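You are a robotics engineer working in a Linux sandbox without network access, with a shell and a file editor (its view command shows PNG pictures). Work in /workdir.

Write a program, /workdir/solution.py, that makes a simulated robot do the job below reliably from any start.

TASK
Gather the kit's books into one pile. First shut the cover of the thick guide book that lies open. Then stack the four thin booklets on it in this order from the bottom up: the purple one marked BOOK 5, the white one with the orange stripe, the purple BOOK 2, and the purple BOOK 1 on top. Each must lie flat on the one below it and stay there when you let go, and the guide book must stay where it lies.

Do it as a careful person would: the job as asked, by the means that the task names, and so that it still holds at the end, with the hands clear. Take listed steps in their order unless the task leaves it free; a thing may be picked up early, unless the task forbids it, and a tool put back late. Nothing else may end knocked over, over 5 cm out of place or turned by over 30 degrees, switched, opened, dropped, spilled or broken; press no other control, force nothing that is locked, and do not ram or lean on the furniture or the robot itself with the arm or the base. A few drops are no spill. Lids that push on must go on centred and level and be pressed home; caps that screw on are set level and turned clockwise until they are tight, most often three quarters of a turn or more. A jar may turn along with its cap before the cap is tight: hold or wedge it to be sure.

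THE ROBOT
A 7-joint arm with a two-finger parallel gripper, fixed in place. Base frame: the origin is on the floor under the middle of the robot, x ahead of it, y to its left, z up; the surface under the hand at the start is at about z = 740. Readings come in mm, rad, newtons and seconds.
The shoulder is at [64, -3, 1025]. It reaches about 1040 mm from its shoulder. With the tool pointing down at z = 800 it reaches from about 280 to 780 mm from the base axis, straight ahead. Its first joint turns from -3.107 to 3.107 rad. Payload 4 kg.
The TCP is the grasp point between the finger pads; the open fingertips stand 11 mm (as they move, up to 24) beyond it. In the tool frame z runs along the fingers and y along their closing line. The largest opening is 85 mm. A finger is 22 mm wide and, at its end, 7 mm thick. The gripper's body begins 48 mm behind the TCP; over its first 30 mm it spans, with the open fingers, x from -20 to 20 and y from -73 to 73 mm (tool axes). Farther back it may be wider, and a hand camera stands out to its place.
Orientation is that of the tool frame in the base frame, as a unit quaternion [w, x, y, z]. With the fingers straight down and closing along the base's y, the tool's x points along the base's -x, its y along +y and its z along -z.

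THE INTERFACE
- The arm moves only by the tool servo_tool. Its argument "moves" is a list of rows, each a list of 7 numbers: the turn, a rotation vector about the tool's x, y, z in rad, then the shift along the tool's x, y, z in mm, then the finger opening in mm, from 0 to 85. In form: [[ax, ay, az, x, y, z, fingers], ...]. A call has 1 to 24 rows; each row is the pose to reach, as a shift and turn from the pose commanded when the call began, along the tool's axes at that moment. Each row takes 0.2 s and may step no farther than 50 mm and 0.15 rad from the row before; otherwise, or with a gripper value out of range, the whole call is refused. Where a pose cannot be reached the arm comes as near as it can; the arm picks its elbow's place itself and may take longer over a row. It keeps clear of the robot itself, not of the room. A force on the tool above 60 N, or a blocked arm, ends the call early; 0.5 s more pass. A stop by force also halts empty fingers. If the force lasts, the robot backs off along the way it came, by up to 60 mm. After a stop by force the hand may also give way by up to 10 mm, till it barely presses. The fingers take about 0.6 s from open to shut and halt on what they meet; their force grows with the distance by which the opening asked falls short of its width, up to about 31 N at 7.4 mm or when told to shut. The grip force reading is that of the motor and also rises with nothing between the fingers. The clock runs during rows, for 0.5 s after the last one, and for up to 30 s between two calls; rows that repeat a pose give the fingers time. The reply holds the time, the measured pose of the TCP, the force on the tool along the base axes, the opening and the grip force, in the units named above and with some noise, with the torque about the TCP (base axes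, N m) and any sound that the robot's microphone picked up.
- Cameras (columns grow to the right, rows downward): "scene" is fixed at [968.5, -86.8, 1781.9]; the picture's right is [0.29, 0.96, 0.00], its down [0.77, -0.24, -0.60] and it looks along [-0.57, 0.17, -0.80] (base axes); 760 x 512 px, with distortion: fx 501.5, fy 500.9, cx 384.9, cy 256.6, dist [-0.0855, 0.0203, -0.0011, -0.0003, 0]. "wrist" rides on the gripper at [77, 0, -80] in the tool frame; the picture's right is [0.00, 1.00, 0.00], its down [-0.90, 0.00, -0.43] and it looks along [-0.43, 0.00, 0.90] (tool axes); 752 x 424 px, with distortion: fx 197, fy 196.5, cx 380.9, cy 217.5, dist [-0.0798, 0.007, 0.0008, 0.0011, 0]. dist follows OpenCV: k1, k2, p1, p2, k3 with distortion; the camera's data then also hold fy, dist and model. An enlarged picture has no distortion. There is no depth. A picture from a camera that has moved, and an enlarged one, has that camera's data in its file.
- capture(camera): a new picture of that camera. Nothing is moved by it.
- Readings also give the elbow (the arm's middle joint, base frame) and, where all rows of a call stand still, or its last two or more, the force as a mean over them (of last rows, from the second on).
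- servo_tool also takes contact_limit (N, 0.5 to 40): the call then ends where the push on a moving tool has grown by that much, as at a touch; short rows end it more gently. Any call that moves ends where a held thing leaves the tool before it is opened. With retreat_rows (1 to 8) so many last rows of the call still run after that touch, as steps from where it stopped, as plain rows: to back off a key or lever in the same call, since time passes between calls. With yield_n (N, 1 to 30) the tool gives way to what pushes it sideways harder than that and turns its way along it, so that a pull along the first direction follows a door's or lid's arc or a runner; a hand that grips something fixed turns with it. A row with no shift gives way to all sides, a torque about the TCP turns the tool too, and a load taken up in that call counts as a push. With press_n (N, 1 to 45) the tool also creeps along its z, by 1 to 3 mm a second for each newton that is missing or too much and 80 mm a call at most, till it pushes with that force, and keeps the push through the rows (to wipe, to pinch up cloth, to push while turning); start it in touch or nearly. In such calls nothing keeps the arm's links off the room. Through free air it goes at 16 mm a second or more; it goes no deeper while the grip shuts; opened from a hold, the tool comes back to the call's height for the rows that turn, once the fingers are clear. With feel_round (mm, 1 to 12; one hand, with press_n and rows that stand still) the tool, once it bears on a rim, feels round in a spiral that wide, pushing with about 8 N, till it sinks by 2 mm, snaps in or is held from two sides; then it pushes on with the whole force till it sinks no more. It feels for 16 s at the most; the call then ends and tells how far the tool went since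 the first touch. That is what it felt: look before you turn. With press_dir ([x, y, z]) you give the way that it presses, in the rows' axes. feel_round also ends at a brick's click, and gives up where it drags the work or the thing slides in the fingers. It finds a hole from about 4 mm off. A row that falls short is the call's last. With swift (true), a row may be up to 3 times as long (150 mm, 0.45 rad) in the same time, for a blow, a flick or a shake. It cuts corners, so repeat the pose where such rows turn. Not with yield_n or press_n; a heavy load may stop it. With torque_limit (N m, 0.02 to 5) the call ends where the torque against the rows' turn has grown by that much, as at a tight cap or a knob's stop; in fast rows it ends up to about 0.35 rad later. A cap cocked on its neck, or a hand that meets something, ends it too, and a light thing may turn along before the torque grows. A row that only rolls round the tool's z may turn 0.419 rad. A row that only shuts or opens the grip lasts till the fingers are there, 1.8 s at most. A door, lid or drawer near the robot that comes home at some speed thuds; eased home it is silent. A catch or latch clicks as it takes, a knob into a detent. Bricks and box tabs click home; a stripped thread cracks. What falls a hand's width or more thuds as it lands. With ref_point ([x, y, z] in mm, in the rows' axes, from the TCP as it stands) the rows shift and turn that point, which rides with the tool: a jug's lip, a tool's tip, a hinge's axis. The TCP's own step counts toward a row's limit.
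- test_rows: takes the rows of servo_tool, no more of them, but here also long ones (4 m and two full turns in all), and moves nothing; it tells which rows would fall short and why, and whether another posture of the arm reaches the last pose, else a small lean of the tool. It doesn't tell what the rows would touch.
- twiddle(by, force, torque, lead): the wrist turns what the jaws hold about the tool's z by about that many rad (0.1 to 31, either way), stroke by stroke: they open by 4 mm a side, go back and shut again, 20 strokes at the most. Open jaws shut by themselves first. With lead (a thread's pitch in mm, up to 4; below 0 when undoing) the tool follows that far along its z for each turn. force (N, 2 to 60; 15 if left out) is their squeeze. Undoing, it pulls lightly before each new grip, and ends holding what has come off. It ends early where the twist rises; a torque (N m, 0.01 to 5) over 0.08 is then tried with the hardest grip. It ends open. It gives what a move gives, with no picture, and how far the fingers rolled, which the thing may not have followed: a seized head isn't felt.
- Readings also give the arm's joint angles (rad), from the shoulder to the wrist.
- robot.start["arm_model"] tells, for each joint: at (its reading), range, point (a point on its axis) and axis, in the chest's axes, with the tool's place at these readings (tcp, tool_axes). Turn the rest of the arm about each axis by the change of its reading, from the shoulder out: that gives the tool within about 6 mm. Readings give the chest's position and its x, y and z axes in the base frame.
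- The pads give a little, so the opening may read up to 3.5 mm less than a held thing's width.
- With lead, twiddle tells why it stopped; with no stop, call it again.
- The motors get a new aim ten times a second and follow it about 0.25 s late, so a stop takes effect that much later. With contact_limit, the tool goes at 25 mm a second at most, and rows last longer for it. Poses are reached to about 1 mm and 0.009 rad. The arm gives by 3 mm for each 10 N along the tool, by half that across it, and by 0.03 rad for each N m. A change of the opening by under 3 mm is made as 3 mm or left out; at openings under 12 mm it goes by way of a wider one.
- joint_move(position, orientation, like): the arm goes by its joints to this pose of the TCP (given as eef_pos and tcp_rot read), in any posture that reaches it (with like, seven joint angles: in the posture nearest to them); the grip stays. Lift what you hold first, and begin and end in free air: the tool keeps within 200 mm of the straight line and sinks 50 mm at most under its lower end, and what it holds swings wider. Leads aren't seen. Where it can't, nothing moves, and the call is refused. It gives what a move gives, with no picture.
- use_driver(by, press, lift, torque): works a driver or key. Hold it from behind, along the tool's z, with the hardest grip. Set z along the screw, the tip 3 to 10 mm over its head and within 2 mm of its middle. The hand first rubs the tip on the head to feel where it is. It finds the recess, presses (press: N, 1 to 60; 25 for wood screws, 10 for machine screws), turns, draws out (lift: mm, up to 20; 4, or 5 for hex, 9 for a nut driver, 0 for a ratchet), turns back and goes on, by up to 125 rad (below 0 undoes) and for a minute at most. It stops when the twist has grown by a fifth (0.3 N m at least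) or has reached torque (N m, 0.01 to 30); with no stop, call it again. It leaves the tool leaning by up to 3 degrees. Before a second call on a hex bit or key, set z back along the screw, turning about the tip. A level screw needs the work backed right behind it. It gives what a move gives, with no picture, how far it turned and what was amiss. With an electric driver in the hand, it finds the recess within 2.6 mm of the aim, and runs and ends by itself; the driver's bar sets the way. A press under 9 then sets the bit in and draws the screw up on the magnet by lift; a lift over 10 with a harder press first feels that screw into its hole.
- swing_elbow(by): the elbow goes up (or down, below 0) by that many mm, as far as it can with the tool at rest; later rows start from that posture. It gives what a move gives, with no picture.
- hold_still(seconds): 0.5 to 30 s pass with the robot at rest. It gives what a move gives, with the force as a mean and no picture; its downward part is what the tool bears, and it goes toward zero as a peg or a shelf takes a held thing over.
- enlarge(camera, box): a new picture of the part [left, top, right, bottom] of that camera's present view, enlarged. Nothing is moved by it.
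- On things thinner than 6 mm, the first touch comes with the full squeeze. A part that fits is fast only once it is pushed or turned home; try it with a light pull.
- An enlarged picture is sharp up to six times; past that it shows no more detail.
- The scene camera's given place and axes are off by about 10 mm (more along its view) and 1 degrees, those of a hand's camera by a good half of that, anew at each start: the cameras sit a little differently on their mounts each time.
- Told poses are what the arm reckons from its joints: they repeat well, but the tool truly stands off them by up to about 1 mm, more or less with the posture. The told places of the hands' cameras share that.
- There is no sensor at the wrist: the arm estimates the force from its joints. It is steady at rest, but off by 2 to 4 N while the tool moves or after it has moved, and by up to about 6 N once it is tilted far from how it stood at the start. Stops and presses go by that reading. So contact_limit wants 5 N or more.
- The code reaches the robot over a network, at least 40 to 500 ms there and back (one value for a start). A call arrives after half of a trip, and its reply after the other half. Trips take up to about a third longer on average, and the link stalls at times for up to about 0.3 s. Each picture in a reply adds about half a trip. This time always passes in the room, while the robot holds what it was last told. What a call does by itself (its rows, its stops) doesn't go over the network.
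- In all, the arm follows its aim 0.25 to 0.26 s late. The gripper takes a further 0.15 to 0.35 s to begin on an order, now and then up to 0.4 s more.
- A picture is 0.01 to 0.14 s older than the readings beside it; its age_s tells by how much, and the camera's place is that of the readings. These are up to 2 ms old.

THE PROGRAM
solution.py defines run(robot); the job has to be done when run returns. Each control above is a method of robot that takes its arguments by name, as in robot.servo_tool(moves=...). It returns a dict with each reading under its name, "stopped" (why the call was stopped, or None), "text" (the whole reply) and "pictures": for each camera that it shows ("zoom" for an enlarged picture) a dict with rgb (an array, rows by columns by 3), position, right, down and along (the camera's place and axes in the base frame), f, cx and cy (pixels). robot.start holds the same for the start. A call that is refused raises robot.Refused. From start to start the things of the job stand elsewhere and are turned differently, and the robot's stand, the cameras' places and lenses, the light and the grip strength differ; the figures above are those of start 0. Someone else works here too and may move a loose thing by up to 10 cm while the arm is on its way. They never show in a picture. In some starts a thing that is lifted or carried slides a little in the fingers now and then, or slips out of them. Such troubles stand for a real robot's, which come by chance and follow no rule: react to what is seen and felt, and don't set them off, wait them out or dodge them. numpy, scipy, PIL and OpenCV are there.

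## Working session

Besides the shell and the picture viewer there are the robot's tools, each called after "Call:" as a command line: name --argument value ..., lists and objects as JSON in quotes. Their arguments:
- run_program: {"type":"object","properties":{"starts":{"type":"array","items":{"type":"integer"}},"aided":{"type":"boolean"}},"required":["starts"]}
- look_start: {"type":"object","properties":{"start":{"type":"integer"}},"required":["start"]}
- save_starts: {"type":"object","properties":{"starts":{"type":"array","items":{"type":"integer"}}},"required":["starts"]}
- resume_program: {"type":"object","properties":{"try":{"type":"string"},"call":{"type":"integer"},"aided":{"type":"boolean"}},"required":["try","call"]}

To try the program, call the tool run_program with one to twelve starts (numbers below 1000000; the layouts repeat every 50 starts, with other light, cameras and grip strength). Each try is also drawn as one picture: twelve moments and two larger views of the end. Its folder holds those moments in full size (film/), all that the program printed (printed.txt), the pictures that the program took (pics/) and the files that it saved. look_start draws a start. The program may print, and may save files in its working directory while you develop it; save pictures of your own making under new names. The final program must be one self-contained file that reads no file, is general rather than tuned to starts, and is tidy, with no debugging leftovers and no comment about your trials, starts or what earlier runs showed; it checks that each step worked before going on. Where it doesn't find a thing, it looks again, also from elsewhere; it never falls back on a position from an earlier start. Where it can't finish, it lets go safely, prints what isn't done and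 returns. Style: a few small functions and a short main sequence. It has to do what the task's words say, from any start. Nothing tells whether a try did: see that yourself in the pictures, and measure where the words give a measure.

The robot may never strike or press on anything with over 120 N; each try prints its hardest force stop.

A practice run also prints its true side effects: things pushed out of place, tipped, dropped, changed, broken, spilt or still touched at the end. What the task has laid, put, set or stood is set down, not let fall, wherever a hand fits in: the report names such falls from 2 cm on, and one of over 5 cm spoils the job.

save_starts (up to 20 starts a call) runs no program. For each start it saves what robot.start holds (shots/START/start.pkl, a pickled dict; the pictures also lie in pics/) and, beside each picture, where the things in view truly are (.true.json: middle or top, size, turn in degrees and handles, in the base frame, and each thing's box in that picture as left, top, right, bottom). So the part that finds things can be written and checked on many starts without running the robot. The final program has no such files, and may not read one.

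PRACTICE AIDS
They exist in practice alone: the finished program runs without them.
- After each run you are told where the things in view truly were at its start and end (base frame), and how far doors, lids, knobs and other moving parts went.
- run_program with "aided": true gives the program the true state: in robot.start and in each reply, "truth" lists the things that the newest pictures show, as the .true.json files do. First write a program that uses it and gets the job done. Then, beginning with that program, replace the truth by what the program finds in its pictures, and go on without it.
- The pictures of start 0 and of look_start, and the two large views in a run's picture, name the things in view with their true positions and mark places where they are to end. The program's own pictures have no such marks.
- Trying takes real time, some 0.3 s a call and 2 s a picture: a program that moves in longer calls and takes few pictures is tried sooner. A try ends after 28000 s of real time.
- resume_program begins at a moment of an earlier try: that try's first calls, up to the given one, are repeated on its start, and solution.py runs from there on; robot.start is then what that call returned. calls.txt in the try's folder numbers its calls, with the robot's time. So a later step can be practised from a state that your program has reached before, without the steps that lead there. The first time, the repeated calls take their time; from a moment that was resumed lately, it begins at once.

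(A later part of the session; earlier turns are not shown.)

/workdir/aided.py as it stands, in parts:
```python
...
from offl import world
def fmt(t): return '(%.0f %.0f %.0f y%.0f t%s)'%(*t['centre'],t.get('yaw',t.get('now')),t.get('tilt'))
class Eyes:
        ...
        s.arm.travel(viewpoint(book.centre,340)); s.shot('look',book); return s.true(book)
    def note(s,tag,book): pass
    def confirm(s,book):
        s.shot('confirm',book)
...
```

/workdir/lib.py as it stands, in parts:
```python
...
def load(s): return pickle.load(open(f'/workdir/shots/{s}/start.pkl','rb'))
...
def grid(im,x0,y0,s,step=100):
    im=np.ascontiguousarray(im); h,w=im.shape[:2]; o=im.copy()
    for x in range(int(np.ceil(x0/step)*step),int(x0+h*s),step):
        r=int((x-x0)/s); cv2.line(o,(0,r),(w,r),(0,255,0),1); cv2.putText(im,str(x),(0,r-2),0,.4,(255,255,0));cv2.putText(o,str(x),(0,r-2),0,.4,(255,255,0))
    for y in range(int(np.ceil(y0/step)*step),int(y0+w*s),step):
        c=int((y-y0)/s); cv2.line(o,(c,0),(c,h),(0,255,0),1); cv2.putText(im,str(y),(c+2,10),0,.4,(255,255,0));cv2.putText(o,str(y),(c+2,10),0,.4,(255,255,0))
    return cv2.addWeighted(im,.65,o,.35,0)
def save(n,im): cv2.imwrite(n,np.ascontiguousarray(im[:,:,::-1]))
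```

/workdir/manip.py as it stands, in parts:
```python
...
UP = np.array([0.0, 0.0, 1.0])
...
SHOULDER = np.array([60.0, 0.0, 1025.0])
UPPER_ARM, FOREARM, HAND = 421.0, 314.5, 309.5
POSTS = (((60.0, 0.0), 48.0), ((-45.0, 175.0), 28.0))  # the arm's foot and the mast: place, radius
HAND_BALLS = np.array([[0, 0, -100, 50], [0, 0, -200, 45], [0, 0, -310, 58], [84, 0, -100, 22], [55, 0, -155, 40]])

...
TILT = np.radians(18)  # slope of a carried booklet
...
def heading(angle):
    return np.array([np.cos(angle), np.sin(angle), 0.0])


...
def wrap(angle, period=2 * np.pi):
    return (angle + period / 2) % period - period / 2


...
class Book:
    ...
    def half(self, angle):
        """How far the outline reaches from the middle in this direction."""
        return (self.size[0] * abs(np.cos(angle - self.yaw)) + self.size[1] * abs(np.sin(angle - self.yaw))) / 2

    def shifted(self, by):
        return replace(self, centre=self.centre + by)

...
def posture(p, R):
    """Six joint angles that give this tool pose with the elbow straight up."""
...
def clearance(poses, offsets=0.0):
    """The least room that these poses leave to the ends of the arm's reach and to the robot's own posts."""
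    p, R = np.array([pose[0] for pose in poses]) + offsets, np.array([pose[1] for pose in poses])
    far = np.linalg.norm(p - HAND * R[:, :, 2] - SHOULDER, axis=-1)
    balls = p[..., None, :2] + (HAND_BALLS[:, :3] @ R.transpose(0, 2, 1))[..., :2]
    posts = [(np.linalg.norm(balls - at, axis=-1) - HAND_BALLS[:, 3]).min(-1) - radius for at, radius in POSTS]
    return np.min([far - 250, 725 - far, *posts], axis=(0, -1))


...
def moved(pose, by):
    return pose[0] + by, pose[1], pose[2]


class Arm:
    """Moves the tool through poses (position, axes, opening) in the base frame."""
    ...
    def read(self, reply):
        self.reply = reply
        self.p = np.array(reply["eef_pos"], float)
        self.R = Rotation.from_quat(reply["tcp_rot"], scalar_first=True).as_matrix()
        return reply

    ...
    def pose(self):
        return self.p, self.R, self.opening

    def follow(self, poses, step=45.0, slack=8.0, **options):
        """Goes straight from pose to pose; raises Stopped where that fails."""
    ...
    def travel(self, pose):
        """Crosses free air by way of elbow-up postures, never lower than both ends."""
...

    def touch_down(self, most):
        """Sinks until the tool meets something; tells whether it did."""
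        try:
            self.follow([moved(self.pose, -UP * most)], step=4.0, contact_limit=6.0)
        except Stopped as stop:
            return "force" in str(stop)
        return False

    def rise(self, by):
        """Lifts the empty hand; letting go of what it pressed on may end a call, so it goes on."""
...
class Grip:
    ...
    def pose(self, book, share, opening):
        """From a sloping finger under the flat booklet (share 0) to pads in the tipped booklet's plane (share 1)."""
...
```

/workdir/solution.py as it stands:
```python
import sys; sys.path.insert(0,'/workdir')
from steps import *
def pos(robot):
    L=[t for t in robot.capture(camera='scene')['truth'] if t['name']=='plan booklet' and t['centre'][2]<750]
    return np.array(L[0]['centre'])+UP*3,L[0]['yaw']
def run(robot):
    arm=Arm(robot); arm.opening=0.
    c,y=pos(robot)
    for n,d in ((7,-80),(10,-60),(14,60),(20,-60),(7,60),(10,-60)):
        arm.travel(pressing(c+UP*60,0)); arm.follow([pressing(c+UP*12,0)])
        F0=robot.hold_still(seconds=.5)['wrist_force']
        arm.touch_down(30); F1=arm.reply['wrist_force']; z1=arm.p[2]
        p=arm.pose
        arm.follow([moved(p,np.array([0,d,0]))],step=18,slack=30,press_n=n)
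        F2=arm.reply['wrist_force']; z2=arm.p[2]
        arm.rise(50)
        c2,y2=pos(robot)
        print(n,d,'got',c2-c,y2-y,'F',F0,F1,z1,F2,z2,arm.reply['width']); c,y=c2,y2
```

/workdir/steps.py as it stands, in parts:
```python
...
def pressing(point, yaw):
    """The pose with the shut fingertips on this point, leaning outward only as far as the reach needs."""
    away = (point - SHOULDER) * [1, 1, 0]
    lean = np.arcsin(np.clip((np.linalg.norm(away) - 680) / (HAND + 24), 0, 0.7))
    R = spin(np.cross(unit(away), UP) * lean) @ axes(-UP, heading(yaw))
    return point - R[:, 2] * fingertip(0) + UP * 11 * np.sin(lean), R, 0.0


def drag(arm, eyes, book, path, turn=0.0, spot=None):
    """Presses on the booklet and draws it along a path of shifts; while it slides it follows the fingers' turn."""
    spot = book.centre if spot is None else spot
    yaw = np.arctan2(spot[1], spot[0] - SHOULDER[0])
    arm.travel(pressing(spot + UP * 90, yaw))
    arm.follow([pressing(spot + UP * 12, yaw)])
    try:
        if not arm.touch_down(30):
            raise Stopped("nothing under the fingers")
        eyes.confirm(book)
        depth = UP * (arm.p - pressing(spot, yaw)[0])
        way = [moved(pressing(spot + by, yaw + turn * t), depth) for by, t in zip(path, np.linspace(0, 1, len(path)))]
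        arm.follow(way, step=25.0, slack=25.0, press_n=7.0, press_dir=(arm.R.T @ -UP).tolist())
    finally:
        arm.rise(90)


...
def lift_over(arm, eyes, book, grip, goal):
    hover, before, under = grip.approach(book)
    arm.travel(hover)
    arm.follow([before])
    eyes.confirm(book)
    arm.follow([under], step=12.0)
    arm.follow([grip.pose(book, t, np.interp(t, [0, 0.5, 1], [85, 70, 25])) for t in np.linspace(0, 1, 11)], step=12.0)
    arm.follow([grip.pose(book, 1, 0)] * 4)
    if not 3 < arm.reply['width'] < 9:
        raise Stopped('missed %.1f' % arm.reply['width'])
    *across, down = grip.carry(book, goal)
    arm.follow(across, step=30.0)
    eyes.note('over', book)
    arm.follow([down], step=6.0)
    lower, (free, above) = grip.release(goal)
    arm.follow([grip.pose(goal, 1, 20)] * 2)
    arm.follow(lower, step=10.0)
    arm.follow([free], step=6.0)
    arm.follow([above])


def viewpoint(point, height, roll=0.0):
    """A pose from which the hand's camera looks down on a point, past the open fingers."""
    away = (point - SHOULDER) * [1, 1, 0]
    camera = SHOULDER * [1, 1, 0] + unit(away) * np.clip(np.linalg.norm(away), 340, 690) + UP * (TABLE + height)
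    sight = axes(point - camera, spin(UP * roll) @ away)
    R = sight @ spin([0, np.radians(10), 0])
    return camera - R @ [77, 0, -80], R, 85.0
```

Call:
resume_program --try "012_start8" --call 186 --aided true

```text
start 8: the program ran to its end; ended at 444 s after 44 calls; force stops 0; side effects: none; picture: runs/013_start8/film.png
truly, at the start (base frame, mm): guide book cover middle [500.0, -480.0, 772.0], turned to 175.0 degrees (shut 0.0, open 175.0); plan booklet middle [509.0, 25.0, 743.0], turned 19.0 degrees; assembly guide book middle [500.0, -270.0, 751.0], turned 90.0 degrees; plan booklet middle [490.0, 290.0, 743.0], turned -90.0 degrees; plan booklet middle [490.0, 480.0, 743.0], turned -90.0 degrees; plan booklet middle [490.0, 670.0, 743.0], turned -90.0 degrees
truly, at the end (base frame, mm): guide book cover middle [500.0, -270.0, 763.0], turned to -0.0 degrees (shut 0.0, open 175.0); plan booklet middle [502.0, -276.0, 767.0], turned -90.0 degrees; assembly guide book middle [500.0, -270.0, 751.0], turned 90.0 degrees; plan booklet middle [507.0, -270.0, 773.0], turned -90.0 degrees; plan booklet middle [507.0, -270.0, 778.0], turned -90.0 degrees; plan booklet middle [512.0, 91.0, 743.0], turned -90.0 degrees; short steel rod middle [666.0, 175.0, 745.0], turned -55.0 degrees; short steel rod middle [687.0, 161.0, 745.0], turned 162.0 degrees; sponge middle [715.0, 15.0, 756.0]; short steel rod middle [735.0, 183.0, 745.0], turned -5.0 degrees; large steel nut middle [691.0, 298.0, 747.0], turned -76.0 degrees; clamp thumb screw middle [800.0, 178.0, 798.0], turned -90.0 degrees; foot block jaw middle [800.0, 191.0, 770.0], slid to 3.0 (shut 0.0, open 3.0); large steel nut middle [683.0, 337.0, 747.0], turned -36.0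 degrees; finished parts tray middle [720.0, -140.0, 754.0], turned -90.0 degrees; rod foot block middle [800.0, 200.0, 762.0], turned -90.0 degrees
truly, parts that move: guide book cover turns from 0 (shut) to 175 (open) degrees: 175 at the start, -0 to 175 on the way, -0 at the end; plate cleaner spray trigger turns from 0 (shut) to 20 (open) degrees: -0 at the start, -0 to -0 on the way, -0 at the end; foot block jaw slides from 0 (shut) to 3 (open) mm: 3 at the start, 3 to 3 on the way, 3 at the end; parts scale tare button slides from 0 (shut) to 2 (open) mm: -0 at the start, -0 to -0 on the way, -0 at the end
7 -80 got [0. 0. 0.] 0.0 F [0.1, -1.3, 0.6] [0.4, -0.2, 1.7] 769.5 [0.6, 3.4, 7.9] 769.6 0.0
10 -60 got [0. 0. 0.] 0.0 F [1.5, -0.4, 0.7] [-0.8, 1.5, 3.4] 769.6 [0.1, 4.4, 8.5] 769.5 0.0
14 60 got [ 1. 57.  0.] -2.0 F [0.1, -1.7, 0.8] [0.5, -0.4, 0.9] 769.6 [-1.0, -3.1, 13.8] 769.6 0.0
20 -60 got [  0. -60.   0.] 3.0 F [1.1, 0.2, 1.8] [0.6, 1.4, 1.8] 769.5 [1.1, 6.1, 19.1] 769.5 0.0
7 60 got [ 2. 56.  0.] -2.0 F [-0.2, 0.3, 1.6] [-1.4, 0.2, 1.7] 769.5 [0.7, -1.4, 6.2] 769.5 0.0
10 -60 got [  1. -53.   0.] 1.0 F [0.0, 1.1, 0.3] [1.0, 0.5, 3.1] 769.5 [-0.8, 3.9, 11.0] 769.6 0.0
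```

```bash
cd /workdir; python - <<'EOF'
s=open('manip.py').read()
s=s.replace('''    return np.min([far - 250, 725 - far, *posts], axis=(0, -1))
''','''    past_mast = 200 * (MOST_SWING - np.arctan2(wrist[..., 1], wrist[..., 0]))
    return np.min([far - 250, 725 - far, past_mast, *posts], axis=(0, -1))
''')
s=s.replace('''    far = np.linalg.norm(p - HAND * R[:, :, 2] - SHOULDER, axis=-1)
''','''    wrist = p - HAND * R[:, :, 2] - SHOULDER
    far = np.linalg.norm(wrist, axis=-1)
''')
s=s.replace('''HAND_BALLS =''','''MOST_SWING = np.radians(100)  # of the arm to the left, before it meets the mast
HAND_BALLS =''')
s=s.replace('''    def touch_down(''','''    def unfold(self, pose):
        """Goes to a pose in free air by the joints, into the elbow-up posture; tells whether that was possible."""
        swing, lean, bend, twist, tip, roll = posture(*pose[:2])
        try:
            self.read(self.robot.joint_move(position=pose[0].tolist(), like=[swing, lean, 0.0, bend, -twist, tip, -roll],
                                            orientation=Rotation.from_matrix(pose[1]).as_quat(scalar_first=True).tolist()))
        except self.robot.Refused:
            return False
        return True

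    def touch_down(''')
open('manip.py','w').write(s)
s=open('steps.py').read()
s=s.replace("arm.follow(way, step=25.0, slack=25.0, press_n=7.0,","arm.follow([way[0]] * 2 + way, step=25.0, slack=25.0, press_n=18.0,")
s=s.replace('''    arm.follow([under], step=12.0)
    arm.follow([grip.pose(book, t, np.interp(t, [0, 0.5, 1], [85, 70, 25])) for t in np.linspace(0, 1, 11)], step=12.0)
    arm.follow([grip.pose(book, 1, 0)] * 4)
''','''    arm.follow([under], step=12.0)
    eyes.note('under', book, grip, 0)
    arm.follow([grip.pose(book, t, np.interp(t, [0, 0.5, 1], [85, 70, 25])) for t in np.linspace(0, 1, 11)], step=12.0)
    eyes.note('up', book, grip, TILT)
    arm.follow([grip.pose(book, 1, 0)] * 4)
    eyes.note('shut', book, grip, TILT)
''')
s=s.replace('''    eyes.note('over', book)
    arm.follow([down], step=6.0)
''','''    eyes.note('over', goal.shifted(UP*22), grip, TILT)
    arm.follow([down], step=6.0)
    eyes.note('down', goal, grip, TILT)
''')
s=s.replace('''    arm.follow(lower, step=10.0)
''','''    eyes.note('open', goal, grip, TILT)
    arm.follow(lower, step=10.0)
    eyes.note('low', goal, grip, 0.1)
''')
open('steps.py','w').write(s)
s=open('aided.py').read()
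s=s.replace("    def note(s,tag,book): pass\n",'''    def note(s,tag,book,grip,tilt):
        if not VERBOSE: return
        n=heading(book.yaw+grip.side); l=np.cross(UP,n); D=book.half(book.yaw+grip.side)
        c=book.centre-UP*3+n*(D-D*np.cos(tilt)+3*np.sin(tilt))+UP*D*np.sin(tilt)
        L=[t for t in s.arm.robot.capture(camera='scene')['truth'] if t['name']=='plan booklet']
        t=min(L,key=lambda t:np.linalg.norm((t['centre']-c)*[1,1,3])); d=t['centre']-c
        print('   %s in %.0f left %.0f up %.0f yaw %.0f tilt %s w %.1f'%(tag,d@n,d@l,d[2],np.degrees(wrap(np.radians(t['yaw']-90)-book.yaw)),t['tilt'],s.arm.reply['width']),end=';' if tag!='low' else '\\n')
''')
s=s.replace("def fmt(t)","VERBOSE=True\ndef fmt(t)")
s=s.replace('''    T={}
''','''    T={}
    print('unfold',arm.unfold(viewpoint(np.array([600,0,740.]),440)),arm.reply['joint angles'],arm.reply['time'])
''')
open('aided.py','w').write(s)
EOF
cp aided.py solution.py
```

```text
(no output)
```

Call:
run_program --starts '[0,27]' --aided true

```text
start 0: the program ran to its end; ended at 291 s after 143 calls; force stops 1, the hardest at 60 N; side effects: none; picture: runs/014_start0/film.png
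truly, at the start (base frame, mm): guide book cover middle [147.0, -295.0, 772.0], turned to 175.0 degrees (shut 0.0, open 175.0); plan booklet middle [401.0, 72.0, 743.0], turned -81.0 degrees; assembly guide book middle [357.0, -292.0, 751.0], turned 1.0 degrees; plan booklet middle [390.0, 340.0, 743.0], turned -90.0 degrees; plan booklet middle [390.0, 530.0, 743.0], turned -90.0 degrees; plan booklet middle [390.0, 720.0, 743.0], turned -90.0 degrees
truly, at the end (base frame, mm): guide book cover middle [357.0, -294.0, 763.0], turned to -0.0 degrees (shut 0.0, open 175.0); plan booklet middle [356.0, -308.0, 767.0], turned -179.0 degrees; assembly guide book middle [357.0, -294.0, 751.0], turned 1.0 degrees; plan booklet middle [355.0, -295.0, 773.0], turned -179.0 degrees; plan booklet middle [353.0, -310.0, 778.0], turned 179.0 degrees; plan booklet middle [364.0, 586.0, 743.0], turned -90.0 degrees; large steel nut middle [577.0, 405.0, 747.0], turned -53.0 degrees; large steel nut middle [583.0, 387.0, 747.0], turned -36.0 degrees; large steel nut middle [599.0, 400.0, 747.0], turned -43.0 degrees; large steel nut middle [591.0, 348.0, 747.0], turned -76.0 degrees; yellow nut tray middle [605.0, 375.0, 751.0], turned -90.0 degrees; large steel nut middle [618.0, 374.0, 747.0], turned -72.0 degrees; large steel nut middle [634.0, 399.0, 747.0], turned -38.0 degrees; black build plate middle [640.0, 535.0, 741.0], turned -87.0 degrees; parts scale tare button middle [594.0, 670.0, 759.0], slid to -0.0 (shut 0.0, open 2.0); short steel rod middle [566.0, 225.0, 745.0], turned -55.0 degrees
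truly, parts that move: guide book cover turns from 0 (shut) to 175 (open) degrees: 175 at the start, -0 to 175 on the way, -0 at the end; parts scale tare button slides from 0 (shut) to 2 (open) mm: -0 at the start, -0 to -0 on the way, -0 at the end; plate cleaner spray trigger turns from 0 (shut) to 20 (open) degrees: -0 at the start, -0 to -0 on the way, -0 at the end
unfold True [0.009, 0.272, 0.016, 1.417, -0.003, 1.279, 0.01] 7.1
   under in 0 left 0 up 0 yaw 0 tilt 0 w 85.2;   up in 4 left -0 up -2 yaw -1 tilt 17 w 25.2;   shut in 5 left -0 up -3 yaw 0 tilt 17 w 6.0;   over in 2 left 1 up -6 yaw -0 tilt 18 w 6.0;   down in 8 left -1 up -3 yaw -0 tilt 17 w 6.0;   open in 9 left -0 up -2 yaw -0 tilt 17 w 19.9;   low in 15 left -1 up -5 yaw -0 tilt 3 w 84.8
BOOK 5: [0 0 0] straighten 9 [-42 0 6] straighten 6 [2 2 2] lift a28 s-48 t-91 [-1 -13 -0] on pile (356 -307 767 y-179 t0)
   under in 0 left 0 up 0 yaw 0 tilt 0 w 85.2;   up in -0 left 0 up -1 yaw 0 tilt 18 w 25.2;   shut in -0 left 0 up -2 yaw 0 tilt 17 w 6.0;   over in -2 left 1 up -3 yaw 0 tilt 18 w 6.0;   down in -0 left -1 up -2 yaw 0 tilt 17 w 6.0;   open in 1 left -1 up -1 yaw 0 tilt 18 w 19.9;   low in 5 left -2 up -1 yaw 0 tilt 5 w 85.2
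white booklet: [0 0 0] slide -28 -260 [5 109 0] lift a0 s-48 t-89 [-2 -1 0] on pile (355 -295 773 y-179 t0)
   under in 0 left 0 up 0 yaw -0 tilt 0 w 85.2;   up in 2 left 0 up -1 yaw -1 tilt 18 w 24.8;   shut in 1 left -1 up -2 yaw -0 tilt 17 w 6.0;   over in 6 left -2 up -7 yaw -2 tilt 19 w 6.0;   down in 7 left -4 up -5 yaw -3 tilt 17 w 6.0;   open in 7 left -3 up -3 yaw -2 tilt 18 w 19.9;   low in 15 left -4 up -6 yaw -2 tilt 3 w 85.2
BOOK 2: [0 0 0] slide -28 -450 [-3 -5 -1] lift a0 s-48 t-88 [-4 -16 -2] on pile (353 -310 778 y179 t0)
BOOK 1: [0 0 0] slide -28 -640 STOP stopped in row 20: the force on the tool passed its limit at 60 N (the readings are from after the stop); the commanded pose is now the measured one at [362. 473. 854.] ['(357 -294 763 y-0 tNone)', '(356 -308 767 y-179 t0)', '(357 -294 751 y1 t0)', '(355 -295 773 y-179 t0)', '(353 -310 778 y179 t0)', '(364 586 743 y-90 t0)']

start 27: the program ran to its end; ended at 368 s after 203 calls; force stops 0; side effects: none; picture: runs/014_start27/film.png
truly, at the start (base frame, mm): guide book cover middle [202.0, -223.0, 772.0], turned to 175.0 degrees (shut 0.0, open 175.0); plan booklet middle [390.0, 40.0, 743.0], turned -90.0 degrees; assembly guide book middle [412.0, -217.0, 751.0], turned 2.0 degrees; plan booklet middle [397.0, 284.0, 743.0], turned -87.0 degrees; plan booklet middle [390.0, 530.0, 743.0], turned -90.0 degrees; plan booklet middle [393.0, 753.0, 743.0], turned 96.0 degrees
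truly, at the end (base frame, mm): guide book cover middle [412.0, -218.0, 763.0], turned to -0.0 degrees (shut 0.0, open 175.0); plan booklet middle [412.0, -235.0, 767.0], turned -178.0 degrees; assembly guide book middle [412.0, -218.0, 751.0], turned 2.0 degrees; plan booklet middle [411.0, -230.0, 773.0], turned -178.0 degrees; plan booklet middle [413.0, -235.0, 778.0], turned -178.0 degrees; plan booklet middle [411.0, -228.0, 784.0], turned 2.0 degrees; finished parts tray middle [620.0, -90.0, 754.0], turned -90.0 degrees; plate cleaner spray trigger middle [750.0, -140.0, 920.0], turned to -0.0 degrees (shut 0.0, open 20.0); sponge middle [615.0, 65.0, 756.0]
truly, parts that move: guide book cover turns from 0 (shut) to 175 (open) degrees: 175 at the start, -0 to 175 on the way, -0 at the end; plate cleaner spray trigger turns from 0 (shut) to 20 (open) degrees: -0 at the start, -0 to -0 on the way, -0 at the end; parts scale tare button slides from 0 (shut) to 2 (open) mm: -0 at the start, -0 to -0 on the way, -0 at the end; foot block jaw slides from 0 (shut) to 3 (open) mm: 3 at the start, 3 to 3 on the way, 3 at the end; dryer dial turns from -45 (shut) to 45 (open) degrees: -45 at the start, -45 to -45 on the way, -45 at the end
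unfold True [0.014, 0.272, 0.021, 1.419, -0.003, 1.278, 0.003] 7.9
   under in 0 left 0 up 0 yaw 0 tilt 0 w 85.1;   up in 8 left -1 up -2 yaw 0 tilt 17 w 25.2;   shut in 8 left -1 up -4 yaw 0 tilt 17 w 5.9;   over in 8 left 0 up -8 yaw 0 tilt 18 w 5.9;   down in 8 left -2 up -3 yaw 0 tilt 17 w 5.9;   open in 9 left -1 up -3 yaw 0 tilt 17 w 20.0;   low in 15 left -1 up -6 yaw 0 tilt 3 w 85.1
BOOK 5: [0 0 0] slide -28 40 STOP moved by [18. 41.  0.] at [390.  40. 860.] [18 41 -3] slide -46 -20 [-1 -1 0] lift a0 s-48 t-85 [0 -16 0] on pile (412 -234 767 y-178 t0)
   under in 0 left 0 up 0 yaw 0 tilt 0 w 84.7;   up in 2 left -0 up -2 yaw 0 tilt 18 w 25.2;   shut in 4 left -0 up -3 yaw 0 tilt 17 w 5.9;   over in 0 left 3 up -6 yaw 0 tilt 18 w 5.9;   down in 3 left 1 up -3 yaw 0 tilt 17 w 5.9;   open in 4 left -0 up -2 yaw -1 tilt 17 w 20.0;   low in 11 left -1 up -4 yaw 0 tilt 4 w 85.1
white booklet: [0 0 0] slide -35 20 [-1 -1 -1] lift a0 s-48 t-90 [-1 -11 0] on pile (411 -229 773 y-178 t0)
   under in 0 left 0 up 0 yaw 0 tilt 0 w 85.1;   up in 10 left -1 up -3 yaw 0 tilt 17 w 25.2;   shut in 10 left -1 up -4 yaw 0 tilt 16 w 5.9;   over in 8 left 1 up -10 yaw 1 tilt 19 w 5.9;   down in 11 left -1 up -4 yaw 0 tilt 17 w 5.9;   open in 10 left -1 up -3 yaw 0 tilt 17 w 20.0;   low in 17 left 0 up -8 yaw 0 tilt 2 w 85.1
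BOOK 2: [0 0 0] slide -28 -450 [1 61 0] lift a0 s-48 t-88 [1 -17 0] on pile (413 -235 778 y-178 t0)
   under in 0 left 0 up 0 yaw 0 tilt 0 w 85.1;   up in 3 left 0 up -1 yaw 0 tilt 18 w 25.5;   shut in 3 left 0 up -3 yaw 0 tilt 17 w 5.9;   over in 2 left 1 up -7 yaw 0 tilt 18 w 5.9;   down in 2 left -0 up -3 yaw -1 tilt 17 w 5.9;   open in 3 left -0 up -2 yaw 0 tilt 17 w 20.0;   low in 9 left -1 up -4 yaw 0 tilt 4 w 85.1
BOOK 1: [0 0 0] straighten 6 [-32 -1 6] straighten 6 [0 3 4] straighten 4 [1 1 5] straighten 5 [0 1 1] slide -0 -600 [1 4 -1] lift a0 s-48 t-88 [-1 -10 0] on pile (411 -228 784 y2 t0)
t 368.3
```

```bash
cd /workdir; awk '{printf "%s:%s:%s ", $1,$2,substr($4,1,3)}' runs/014_start0/calls.txt; ls runs/014_start0/film
```

```text
1:7.1:joi 2:10.9:ser 3:11.1:cap 4:14.4:ser 5:14.6:cap 6:18.5:ser 7:18.6:cap 8:23.0:ser 9:23.1:cap 10:28.5:ser 11:28.6:cap 12:33.7:ser 13:34.7:ser 14:35.0:cap 15:36.5:ser 16:42.5:ser 17:45.6:ser 18:47.9:ser 19:49.1:ser 20:54.6:ser 21:59.5:ser 22:59.6:cap 23:63.2:ser 24:63.3:cap 25:65.6:ser 26:66.7:ser 27:68.5:ser 28:68.6:cap 29:73.5:ser 30:75.0:ser 31:75.8:ser 32:77.9:ser 33:78.1:cap 34:80.2:ser 35:81.3:ser 36:83.0:ser 37:83.2:cap 38:87.0:ser 39:88.5:ser 40:89.3:ser 41:91.4:ser 42:91.5:cap 43:98.5:ser 44:102.9:ser 45:104.2:ser 46:104.3:cap 47:106.1:ser 48:106.3:cap 49:109.2:ser 50:109.3:cap 51:110.9:ser 52:111.1:cap 53:116.6:ser 54:116.7:cap 55:118.2:ser 56:118.4:cap 57:120.3:ser 58:120.4:cap 59:122.6:ser 60:122.7:cap 61:124.9:ser 62:126.1:ser 63:131.7:ser 64:135.6:ser 65:135.7:cap 66:140.8:ser 67:141.0:cap 68:144.3:ser 69:145.4:ser 70:147.2:ser 71:147.3:cap 72:152.1:ser 73:153.5:ser 74:155.8:ser 75:155.9:cap 76:163.0:ser 77:168.3:ser 78:169.5:ser 79:169.7:cap 80:171.4:ser 81:171.5:cap 82:174.5:ser 83:174.6:cap 84:176.2:ser 85:176.4:cap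 86:181.3:ser 87:181.4:cap 88:183.1:ser 89:183.2:cap 90:185.6:ser 91:185.8:cap 92:187.9:ser 93:188.1:cap 94:190.3:ser 95:191.6:ser 96:197.1:ser 97:200.9:ser 98:201.1:cap 99:206.8:ser 100:206.9:cap 101:210.5:ser 102:211.7:ser 103:213.6:ser 104:213.7:cap 105:219.3:ser 106:221.3:ser 107:222.8:ser 108:223.6:ser 109:226.4:ser 110:226.6:cap 111:233.2:ser 112:237.7:ser 113:238.7:ser 114:238.9:cap 115:240.6:ser 116:240.8:cap 117:243.7:ser 118:243.8:cap 119:245.5:ser 120:245.6:cap 121:249.5:ser 122:249.6:cap 123:251.2:ser 124:251.3:cap 125:253.0:ser 126:253.1:cap 127:255.2:ser 128:255.4:cap 129:257.5:ser 130:258.9:ser 131:264.4:ser 132:268.1:ser 133:268.2:cap 134:273.8:ser 135:276.6:ser 136:276.7:cap 137:280.6:ser 138:282.4:ser 139:284.3:ser 140:284.5:cap 141:289.2:ser 142:290.8:ser 143:290.9:cap 00_0s.png
01_28s.png
02_55s.png
03_98s.png
04_111s.png
05_123s.png
06_163s.png
07_181s.png
08_201s.png
09_246s.png
10_255s.png
11_291s.png
```

```bash
cd /workdir; cat > solution.py <<'EOF'
import sys; sys.path.insert(0,'/workdir')
from steps import *
def pos(robot):
    L=[t for t in robot.capture(camera='scene')['truth'] if t['name']=='plan booklet' and t['centre'][2]<750]
    t=min(L,key=lambda t:t['centre'][1])
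    return np.array(t['centre'])+UP*3,t['yaw']
def run(robot):
    arm=Arm(robot)
    c,y=pos(robot)
    for n,step,to,yaw in ((18,18,(362,80),.8),(18,18,(362,300),.8),(18,6,(362,80),.8),(18,6,(362,300),.8),(18,18,(362,80),0),(18,18,(362,300),0),(18,18,(362,80),1.57),(18,18,(362,300),1.57),(18,40,(362,80),.8),(18,40,(362,300),.8),(10,6,(362,80),.8),(10,6,(362,300),.8)):
        arm.travel(pressing(c+UP*40,yaw)); arm.follow([pressing(c+UP*12,yaw)])
        arm.touch_down(30)
        p=arm.pose; d=np.array([*to,746])-c
        try: arm.follow([p,p,moved(p,d)],step=step,slack=30,press_n=n)
        except Stopped as e: print(e)
        F2=arm.reply['wrist_force']; z2=arm.p[2]; tx=arm.reply['text']
        arm.rise(30)
        c2,y2=pos(robot)
        print(n,step,yaw,d[:2],'slip',(c2-c-d)[:2],y2-y,'F',F2,z2); c,y=c2,y2
    print(tx)
EOF
```

```text
(no output)
```

Call:
resume_program --try "014_start0" --call 67 --aided true

```text
start 0: the program ran to its end; ended at 276 s after 84 calls; force stops 0; side effects: none; picture: runs/015_start0/film.png
truly, at the start (base frame, mm): guide book cover middle [147.0, -295.0, 772.0], turned to 175.0 degrees (shut 0.0, open 175.0); plan booklet middle [401.0, 72.0, 743.0], turned -81.0 degrees; assembly guide book middle [357.0, -292.0, 751.0], turned 1.0 degrees; plan booklet middle [390.0, 340.0, 743.0], turned -90.0 degrees; plan booklet middle [390.0, 530.0, 743.0], turned -90.0 degrees; plan booklet middle [390.0, 720.0, 743.0], turned -90.0 degrees
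truly, at the end (base frame, mm): guide book cover middle [357.0, -294.0, 763.0], turned to -0.0 degrees (shut 0.0, open 175.0); plan booklet middle [356.0, -307.0, 767.0], turned -179.0 degrees; assembly guide book middle [357.0, -294.0, 751.0], turned 1.0 degrees; plan booklet middle [363.0, 301.0, 743.0], turned -88.0 degrees; plan booklet middle [390.0, 530.0, 743.0], turned -90.0 degrees; plan booklet middle [390.0, 720.0, 743.0], turned -90.0 degrees; short steel rod middle [566.0, 225.0, 745.0], turned -55.0 degrees; large steel nut middle [591.0, 348.0, 747.0], turned -76.0 degrees; large steel nut middle [583.0, 387.0, 747.0], turned -36.0 degrees; large steel nut middle [577.0, 405.0, 747.0], turned -53.0 degrees; short steel rod middle [587.0, 211.0, 745.0], turned 162.0 degrees; yellow nut tray middle [605.0, 375.0, 751.0], turned -90.0 degrees; large steel nut middle [599.0, 400.0, 747.0], turned -43.0 degrees; large steel nut middle [618.0, 374.0, 747.0], turned -72.0 degrees; short steel rod middle [635.0, 233.0, 745.0], turned -5.0 degrees; large steel nut middle [634.0, 399.0, 747.0], turned -38.0 degrees
truly, parts that move: guide book cover turns from 0 (shut) to 175 (open) degrees: 175 at the start, -0 to 175 on the way, -0 at the end; parts scale tare button slides from 0 (shut) to 2 (open) mm: -0 at the start, -0 to -0 on the way, -0 at the end; foot block jaw slides from 0 (shut) to 3 (open) mm: 3 at the start, 3 to 3 on the way, 3 at the end
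18 18 0.8 [ -28. -260.] slip [0. 0.] -2.0 F [2.7, 5.9, 17.0] 769.5
18 18 0.8 [  0. 220.] slip [ 0. -1.] 0.0 F [1.1, -8.1, 17.4] 769.4
18 6 0.8 [   0. -219.] slip [ 2. 25.] -1.0 F [-0.6, 0.3, 20.1] 769.4
18 6 0.8 [ -2. 195.] slip [-1.  3.] 1.0 F [-0.5, 0.1, 15.4] 769.6
18 18 0 [   1. -223.] slip [  3. 109.] 2.0 F [-0.2, 2.4, 5.2] 763.9
18 18 0 [ -3. 111.] slip [ 1. -1.] 0.0 F [0.6, -7.1, 17.5] 769.5
18 18 1.57 [  -1. -219.] slip [ 3. 61.] 0.0 F [-0.7, 10.9, 15.9] 769.5
18 18 1.57 [ -3. 159.] slip [2. 0.] 0.0 F [0.7, -7.6, 17.5] 769.4
18 40 0.8 [  -2. -220.] slip [-2.  4.] -1.0 F [2.0, 7.0, 22.8] 769.6
18 40 0.8 [  2. 216.] slip [ 1. -1.] 1.0 F [0.7, -8.2, 16.7] 769.5
10 6 0.8 [  -1. -219.] slip [ 3. 23.] 3.0 F [0.1, 1.5, 9.7] 769.6
10 6 0.8 [ -3. 197.] slip [1. 1.] -1.0 F [0.7, -1.7, 8.4] 769.5
time: 274.8
eef_pos: [363.1, 302.7, 769.5]
tcp_rot: [-0.001, 0.922, 0.387, 0.003]
wrist_force: [0.7, -1.7, 8.4]
wrist_torque: [0.03, -0.09, 0.02]
width: 0.0
grip_force: 21.1
joint angles: [0.651, 0.702, -0.19, 1.918, 0.239, 0.538, -0.208]
elbow: [278.0, 159.1, 1346.9]
joints allow a turn about the tool's z of: [4.189, -4.189]
chest position: [-0.0, -0.1, 1024.9]
chest axes: [[1.0, 0.0, 0.0001], [0.0, 1.0, 0.0001], [-0.0001, -0.0001, 1.0]]
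```

```bash
cd /workdir; python - <<'EOF'
import pickle,lib,numpy as np
D=pickle.load(open('runs/014_start0/looks.pkl','rb'))
print([(i,d['tag'],d['name']) for i,d in enumerate(D)])
L=[d for d in D if d['tag']=='look' and d['name']=='BOOK 2']
d=L[-1]
a=lib.grid(lib.top(d['pic'],740,200,700,-300,700,1.0),200,-300,1.0)
d=[d for d in D if d['tag']=='look' and d['name']=='BOOK 1'][0]
b=lib.grid(lib.top(d['pic'],740,200,700,-100,900,1.0),200,-100,1.0)
lib.save('my/t.png',np.vstack([a,b]))
EOF
```

```text
[(0, 'survey', None), (1, 'survey', None), (2, 'survey', None), (3, 'survey', None), (4, 'look', 'guide'), (5, 'confirm', 'guide'), (6, 'look', 'guide'), (7, 'look', 'BOOK 5'), (8, 'confirm', 'BOOK 5'), (9, 'look', 'BOOK 5'), (10, 'confirm', 'BOOK 5'), (11, 'look', 'BOOK 5'), (12, 'confirm', 'BOOK 5'), (13, 'look', 'BOOK 5'), (14, 'look', 'white booklet'), (15, 'confirm', 'white booklet'), (16, 'look', 'white booklet'), (17, 'confirm', 'white booklet'), (18, 'look', 'white booklet'), (19, 'look', 'BOOK 2'), (20, 'confirm', 'BOOK 2'), (21, 'look', 'BOOK 2'), (22, 'confirm', 'BOOK 2'), (23, 'look', 'BOOK 2'), (24, 'look', 'BOOK 1'), (25, 'confirm', 'BOOK 1')]
```

View /workdir/my/t.png

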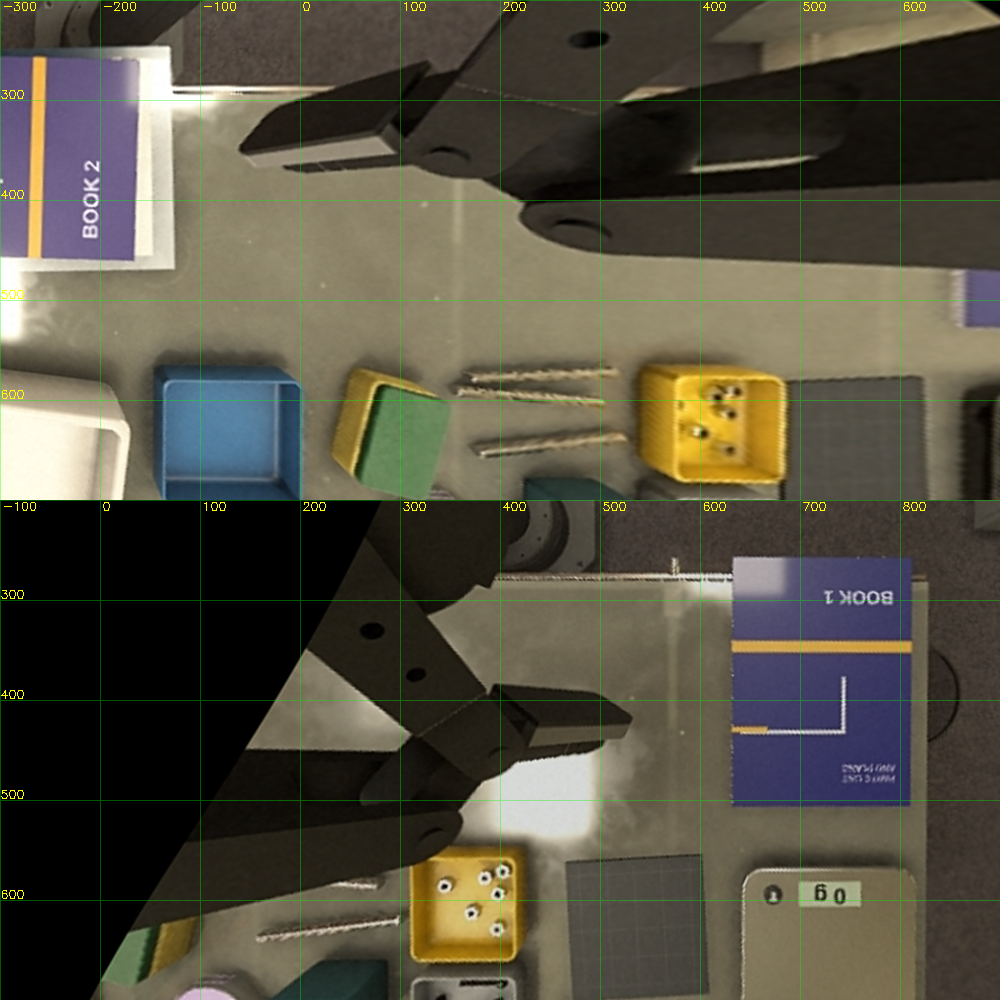

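```bash
cd /workdir; cat > solution.py <<'EOF'
import sys; sys.path.insert(0,'/workdir')
from steps import *
def pos(robot):
    L=[t for t in robot.capture(camera='scene')['truth'] if t['name']=='plan booklet' and t['centre'][2]<750]
    t=min(L,key=lambda t:t['centre'][1])
    return np.array(t['centre'])+UP*3,t['yaw']
def run(robot):
    arm=Arm(robot)
    c,y=pos(robot)
    for n,to,yaw in ((18,(362,0),0),(18,(362,330),0),(18,(362,0),1.57),(18,(400,330),1.57),(18,(400,0),0),(18,(362,330),0),(8,(362,0),0)):
        arm.travel(pressing(c+UP*40,yaw)); arm.follow([pressing(c+UP*12,yaw)])
        arm.touch_down(30)
        p=arm.pose; d=np.array([*to,746])-c; o=''; c0=c
        for t in np.arange(1,9)/8:
            try: arm.follow([moved(p,d*t)],step=15,slack=30,press_n=n)
            except Stopped as e: print(e)
            F=arm.reply['wrist_force']; c,y=pos(robot)
            o+=' %.0f(%.0f|%.0f/%.0f)'%(c[1],(c-c0-d*t)[1],F[1],F[2])
            if abs((c-c0-d*t)[1])>50: break
        arm.rise(30)
        print(n,yaw,c[0],o,y)
EOF
```

```text
(no output)
```

Call:
resume_program --try "014_start0" --call 67 --aided true

```text
start 0: the program ran to its end; ended at 255 s after 125 calls; force stops 0; side effects: none; picture: runs/016_start0/film.png
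truly, at the start (base frame, mm): guide book cover middle [147.0, -295.0, 772.0], turned to 175.0 degrees (shut 0.0, open 175.0); plan booklet middle [401.0, 72.0, 743.0], turned -81.0 degrees; assembly guide book middle [357.0, -292.0, 751.0], turned 1.0 degrees; plan booklet middle [390.0, 340.0, 743.0], turned -90.0 degrees; plan booklet middle [390.0, 530.0, 743.0], turned -90.0 degrees; plan booklet middle [390.0, 720.0, 743.0], turned -90.0 degrees
truly, at the end (base frame, mm): guide book cover middle [357.0, -294.0, 763.0], turned to -0.0 degrees (shut 0.0, open 175.0); plan booklet middle [356.0, -307.0, 767.0], turned -179.0 degrees; assembly guide book middle [357.0, -294.0, 751.0], turned 1.0 degrees; plan booklet middle [359.0, 189.0, 743.0], turned -90.0 degrees; plan booklet middle [390.0, 530.0, 743.0], turned -90.0 degrees; plan booklet middle [390.0, 720.0, 743.0], turned -90.0 degrees; short steel rod middle [566.0, 225.0, 745.0], turned -55.0 degrees; short steel rod middle [587.0, 211.0, 745.0], turned 162.0 degrees; sponge middle [615.0, 65.0, 756.0]; short steel rod middle [635.0, 233.0, 745.0], turned -5.0 degrees; large steel nut middle [591.0, 348.0, 747.0], turned -76.0 degrees; finished parts tray middle [620.0, -90.0, 754.0], turned -90.0 degrees; large steel nut middle [583.0, 387.0, 747.0], turned -36.0 degrees; yellow nut tray middle [605.0, 375.0, 751.0], turned -90.0 degrees; clamp thumb screw middle [700.0, 228.0, 798.0], turned -90.0 degrees; large steel nut middle [577.0, 405.0, 747.0], turned -53.0 degrees
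truly, parts that move: guide book cover turns from 0 (shut) to 175 (open) degrees: 175 at the start, -0 to 175 on the way, -0 at the end; foot block jaw slides from 0 (shut) to 3 (open) mm: 3 at the start, 3 to 3 on the way, 3 at the end
18 0 372.0  305(8|5/17) 251(-4|1/20) 214(2|5/16) 168(-2|3/16) 141(14|7/17) 141(56|10/20) -90.0
18 0 362.0  162(-3|-8/17) 189(1|-7/17) 209(-3|-10/19) 236(0|-8/19) 259(-0|-6/19) 284(1|-5/21) 307(1|-3/15) 329(-1|-4/18) -89.0
18 1.57 362.0  294(6|6/17) 246(-1|5/17) 204(-2|5/14) 189(24|9/15) 189(66|12/19) -90.0
18 1.57 400.0  204(-3|-5/17) 225(1|-7/18) 241(-1|-8/17) 261(2|-4/18) 276(-1|-3/15) 295(0|-5/16) 313(1|-4/18) 327(-3|-7/20) -88.0
18 0 398.0  294(8|6/15) 246(1|5/19) 205(1|5/16) 189(26|9/16) 189(66|11/20) -90.0
18 0 361.0  205(-2|-8/15) 225(1|-6/17) 242(0|-5/20) 260(0|-8/17) 278(1|-2/20) 290(-5|-8/17) 314(2|-7/19) 332(2|-4/19) -91.0
8 0 359.0  292(2|2/7) 246(-3|-1/10) 207(-0|2/7) 189(23|2/6) 189(64|1/6) -90.0
```

```bash
cd /workdir; cat > solution.py <<'EOF'
import sys; sys.path.insert(0,'/workdir')
from steps import *
def pos(robot):
    L=[t for t in robot.capture(camera='scene')['truth'] if t['name']=='plan booklet' and t['centre'][2]<750]
    t=min(L,key=lambda t:t['centre'][1])
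    return np.array(t['centre'])+UP*3,t['yaw']
def run(robot):
    arm=Arm(robot)
    def go(c,off,to,n,step):
        s=c+[0,off,0]
        arm.travel(pressing(s+UP*30,0)); arm.follow([pressing(s+UP*8,0)])
        arm.touch_down(30)
        p=arm.pose; d=np.array([*to,746])-c
        try: arm.follow([p,p,moved(p,d)],step=step,slack=30,press_n=n)
        except Stopped as e: print(e)
        arm.rise(20)
        return pos(robot)
    c,y=pos(robot)
    for n,step,off in ((12,18,68),(12,40,68),(12,45,0),(12,8,68)):
        o=''
        for k in range(5):
            c,y=go(c,off,(362,105),n,step); o+=' %.0f/%.0f'%(c[1],y+90)
            c,y=go(c,0,(362,240+3*k),12,30)
        print(n,step,off,o)
EOF
```

```text
(no output)
```

Call:
resume_program --try "014_start0" --call 67 --aided true

```text
start 0: the program ran to its end; ended at 429 s after 243 calls; force stops 0; side effects: none; picture: runs/017_start0/film.png
truly, at the start (base frame, mm): guide book cover middle [147.0, -295.0, 772.0], turned to 175.0 degrees (shut 0.0, open 175.0); plan booklet middle [401.0, 72.0, 743.0], turned -81.0 degrees; assembly guide book middle [357.0, -292.0, 751.0], turned 1.0 degrees; plan booklet middle [390.0, 340.0, 743.0], turned -90.0 degrees; plan booklet middle [390.0, 530.0, 743.0], turned -90.0 degrees; plan booklet middle [390.0, 720.0, 743.0], turned -90.0 degrees
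truly, at the end (base frame, mm): guide book cover middle [357.0, -294.0, 763.0], turned to -0.0 degrees (shut 0.0, open 175.0); plan booklet middle [356.0, -307.0, 767.0], turned -179.0 degrees; assembly guide book middle [357.0, -294.0, 751.0], turned 1.0 degrees; plan booklet middle [363.0, 250.0, 743.0], turned -90.0 degrees; plan booklet middle [390.0, 530.0, 743.0], turned -90.0 degrees; plan booklet middle [390.0, 720.0, 743.0], turned -90.0 degrees; short steel rod middle [566.0, 225.0, 745.0], turned -55.0 degrees; short steel rod middle [587.0, 211.0, 745.0], turned 162.0 degrees; large steel nut middle [591.0, 348.0, 747.0], turned -76.0 degrees; large steel nut middle [583.0, 387.0, 747.0], turned -36.0 degrees; large steel nut middle [577.0, 405.0, 747.0], turned -53.0 degrees; yellow nut tray middle [605.0, 375.0, 751.0], turned -90.0 degrees; short steel rod middle [635.0, 233.0, 745.0], turned -5.0 degrees; large steel nut middle [599.0, 400.0, 747.0], turned -43.0 degrees; large steel nut middle [618.0, 374.0, 747.0], turned -72.0 degrees; large steel nut middle [634.0, 399.0, 747.0], turned -38.0 degrees
truly, parts that move: guide book cover turns from 0 (shut) to 175 (open) degrees: 175 at the start, -0 to 175 on the way, -0 at the end; foot block jaw slides from 0 (shut) to 3 (open) mm: 3 at the start, 3 to 3 on the way, 3 at the end
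12 18 68  105/1 108/1 107/0 189/0 189/0
12 40 68  105/2 106/0 112/0 105/1 189/0
12 45 0  112/0 106/1 105/1 109/0 110/0
12 8 68  190/1 193/3 193/3 194/4 189/0
```

```bash
cd /workdir; cat > solution.py <<'EOF'
import sys; sys.path.insert(0,'/workdir')
from steps import *
def pos(robot):
    L=[t for t in robot.capture(camera='scene')['truth'] if t['name']=='plan booklet' and t['centre'][2]<750]
    t=min(L,key=lambda t:t['centre'][1])
    return np.array(t['centre'])+UP*3,t['yaw']
def run(robot):
    arm=Arm(robot)
    def go(c,to,mode,step):
        yaw=np.arctan2(c[1],c[0]-60)
        arm.travel(pressing(c+UP*30,yaw)); arm.follow([pressing(c+UP*8,yaw)])
        arm.touch_down(30)
        d=np.array([*to,746])-c; dep=UP*(arm.p-pressing(c,yaw)[0]); n=int(np.linalg.norm(d)/step)+1
        way=[moved(pressing(c+d*t,yaw),dep-UP*(mode if mode<7 else 0)) for t in np.r_[0,0,np.linspace(0,1,n+1)]]
        kw=dict(press_n=mode,press_dir=(arm.R.T@-UP).tolist()) if mode>=7 else dict(swift=True) if step>49 else {}
        try: arm.follow(way,step=step+1.5,slack=30,**kw)
        except Stopped as e: print(e)
        F=arm.reply['wrist_force'][2]
        arm.rise(20)
        c2,y=pos(robot)
        return c2,' [%.0f %.0f %.0f F%.0f d%.1f]'%(*(c2-c-d)[:2],y+90,F,dep[2])
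    c,y=pos(robot)
    for mode,step in ((4.5,47),(12,47),(4.5,80)):
        o=''
        for k in range(3):
            c,t=go(c,(362,10),mode,step); o+=t
            c,t=go(c,(380,690+3*k),mode,step); o+=t+' /'
        print(mode,step,o)
EOF
```

```text
(no output)
```

Call:
resume_program --try "014_start0" --call 136 --aided true

```text
start 0: the program ran to its end; ended at 473 s after 110 calls; force stops 3, the hardest at 60 N; side effects: none; picture: runs/018_start0/film.png
truly, at the start (base frame, mm): guide book cover middle [147.0, -295.0, 772.0], turned to 175.0 degrees (shut 0.0, open 175.0); plan booklet middle [401.0, 72.0, 743.0], turned -81.0 degrees; assembly guide book middle [357.0, -292.0, 751.0], turned 1.0 degrees; plan booklet middle [390.0, 340.0, 743.0], turned -90.0 degrees; plan booklet middle [390.0, 530.0, 743.0], turned -90.0 degrees; plan booklet middle [390.0, 720.0, 743.0], turned -90.0 degrees
truly, at the end (base frame, mm): guide book cover middle [357.0, -294.0, 763.0], turned to -0.0 degrees (shut 0.0, open 175.0); plan booklet middle [356.0, -308.0, 767.0], turned -179.0 degrees; assembly guide book middle [357.0, -294.0, 751.0], turned 1.0 degrees; plan booklet middle [356.0, -296.0, 773.0], turned -179.0 degrees; plan booklet middle [356.0, -304.0, 778.0], turned -179.0 degrees; plan booklet middle [378.0, 596.0, 743.0], turned -54.0 degrees; parts scale tare button middle [594.0, 670.0, 759.0], slid to -0.0 (shut 0.0, open 2.0); parts scale middle [680.0, 725.0, 749.0], turned -90.0 degrees; black build plate middle [640.0, 535.0, 741.0], turned -87.0 degrees; large steel nut middle [577.0, 405.0, 747.0], turned -53.0 degrees; large steel nut middle [599.0, 400.0, 747.0], turned -43.0 degrees; large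 steel nut middle [583.0, 387.0, 747.0], turned -36.0 degrees; large steel nut middle [634.0, 399.0, 747.0], turned -38.0 degrees; yellow nut tray middle [605.0, 375.0, 751.0], turned -90.0 degrees; large steel nut middle [618.0, 374.0, 747.0], turned -72.0 degrees; large steel nut middle [591.0, 348.0, 747.0], turned -76.0 degrees
truly, parts that move: guide book cover turns from 0 (shut) to 175 (open) degrees: 175 at the start, -0 to 175 on the way, -0 at the end; foot block jaw slides from 0 (shut) to 3 (open) mm: 3 at the start, 3 to 3 on the way, 3 at the end; parts scale tare button slides from 0 (shut) to 2 (open) mm: -0 at the start, -0 to -0 on the way, -0 at the end
4.5 47  [3 25 -2 F20 d-0.2] [4 -13 6 F7 d-0.1] / [-1 4 4 F18 d-0.2] [-1 -80 6 F5 d-0.3] / [3 27 0 F21 d-0.1] [0 -36 10 F6 d-0.1] /
stopped in row 16: the force on the tool passed its limit at 60 N (the readings are from after the stop); the commanded pose is now the measured one
12 47  [9 227 13 F1 d-0.3] [1 -43 15 F3 d-0.2] / [6 139 18 F3 d-0.2] [-3 -64 17 F6 d-0.1] / [1 17 16 F5 d-0.0] [-3 -41 18 F5 d0.0] /
stopped in row 11: the force on the tool passed its limit at 60 N (the readings are from after the stop); the commanded pose is now the measured one
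stopped in row 11: the force on the tool passed its limit at 60 N (the readings are from after the stop); the commanded pose is now the measured one
4.5 80  [1 9 17 F17 d-0.1] [-2 -173 24 F1 d-0.2] / [0 0 25 F16 d0.0] [-1 -203 28 F-0 d-0.1] / [0 2 29 F13 d-0.1] [-2 -100 36 F3 d-0.1] /
```

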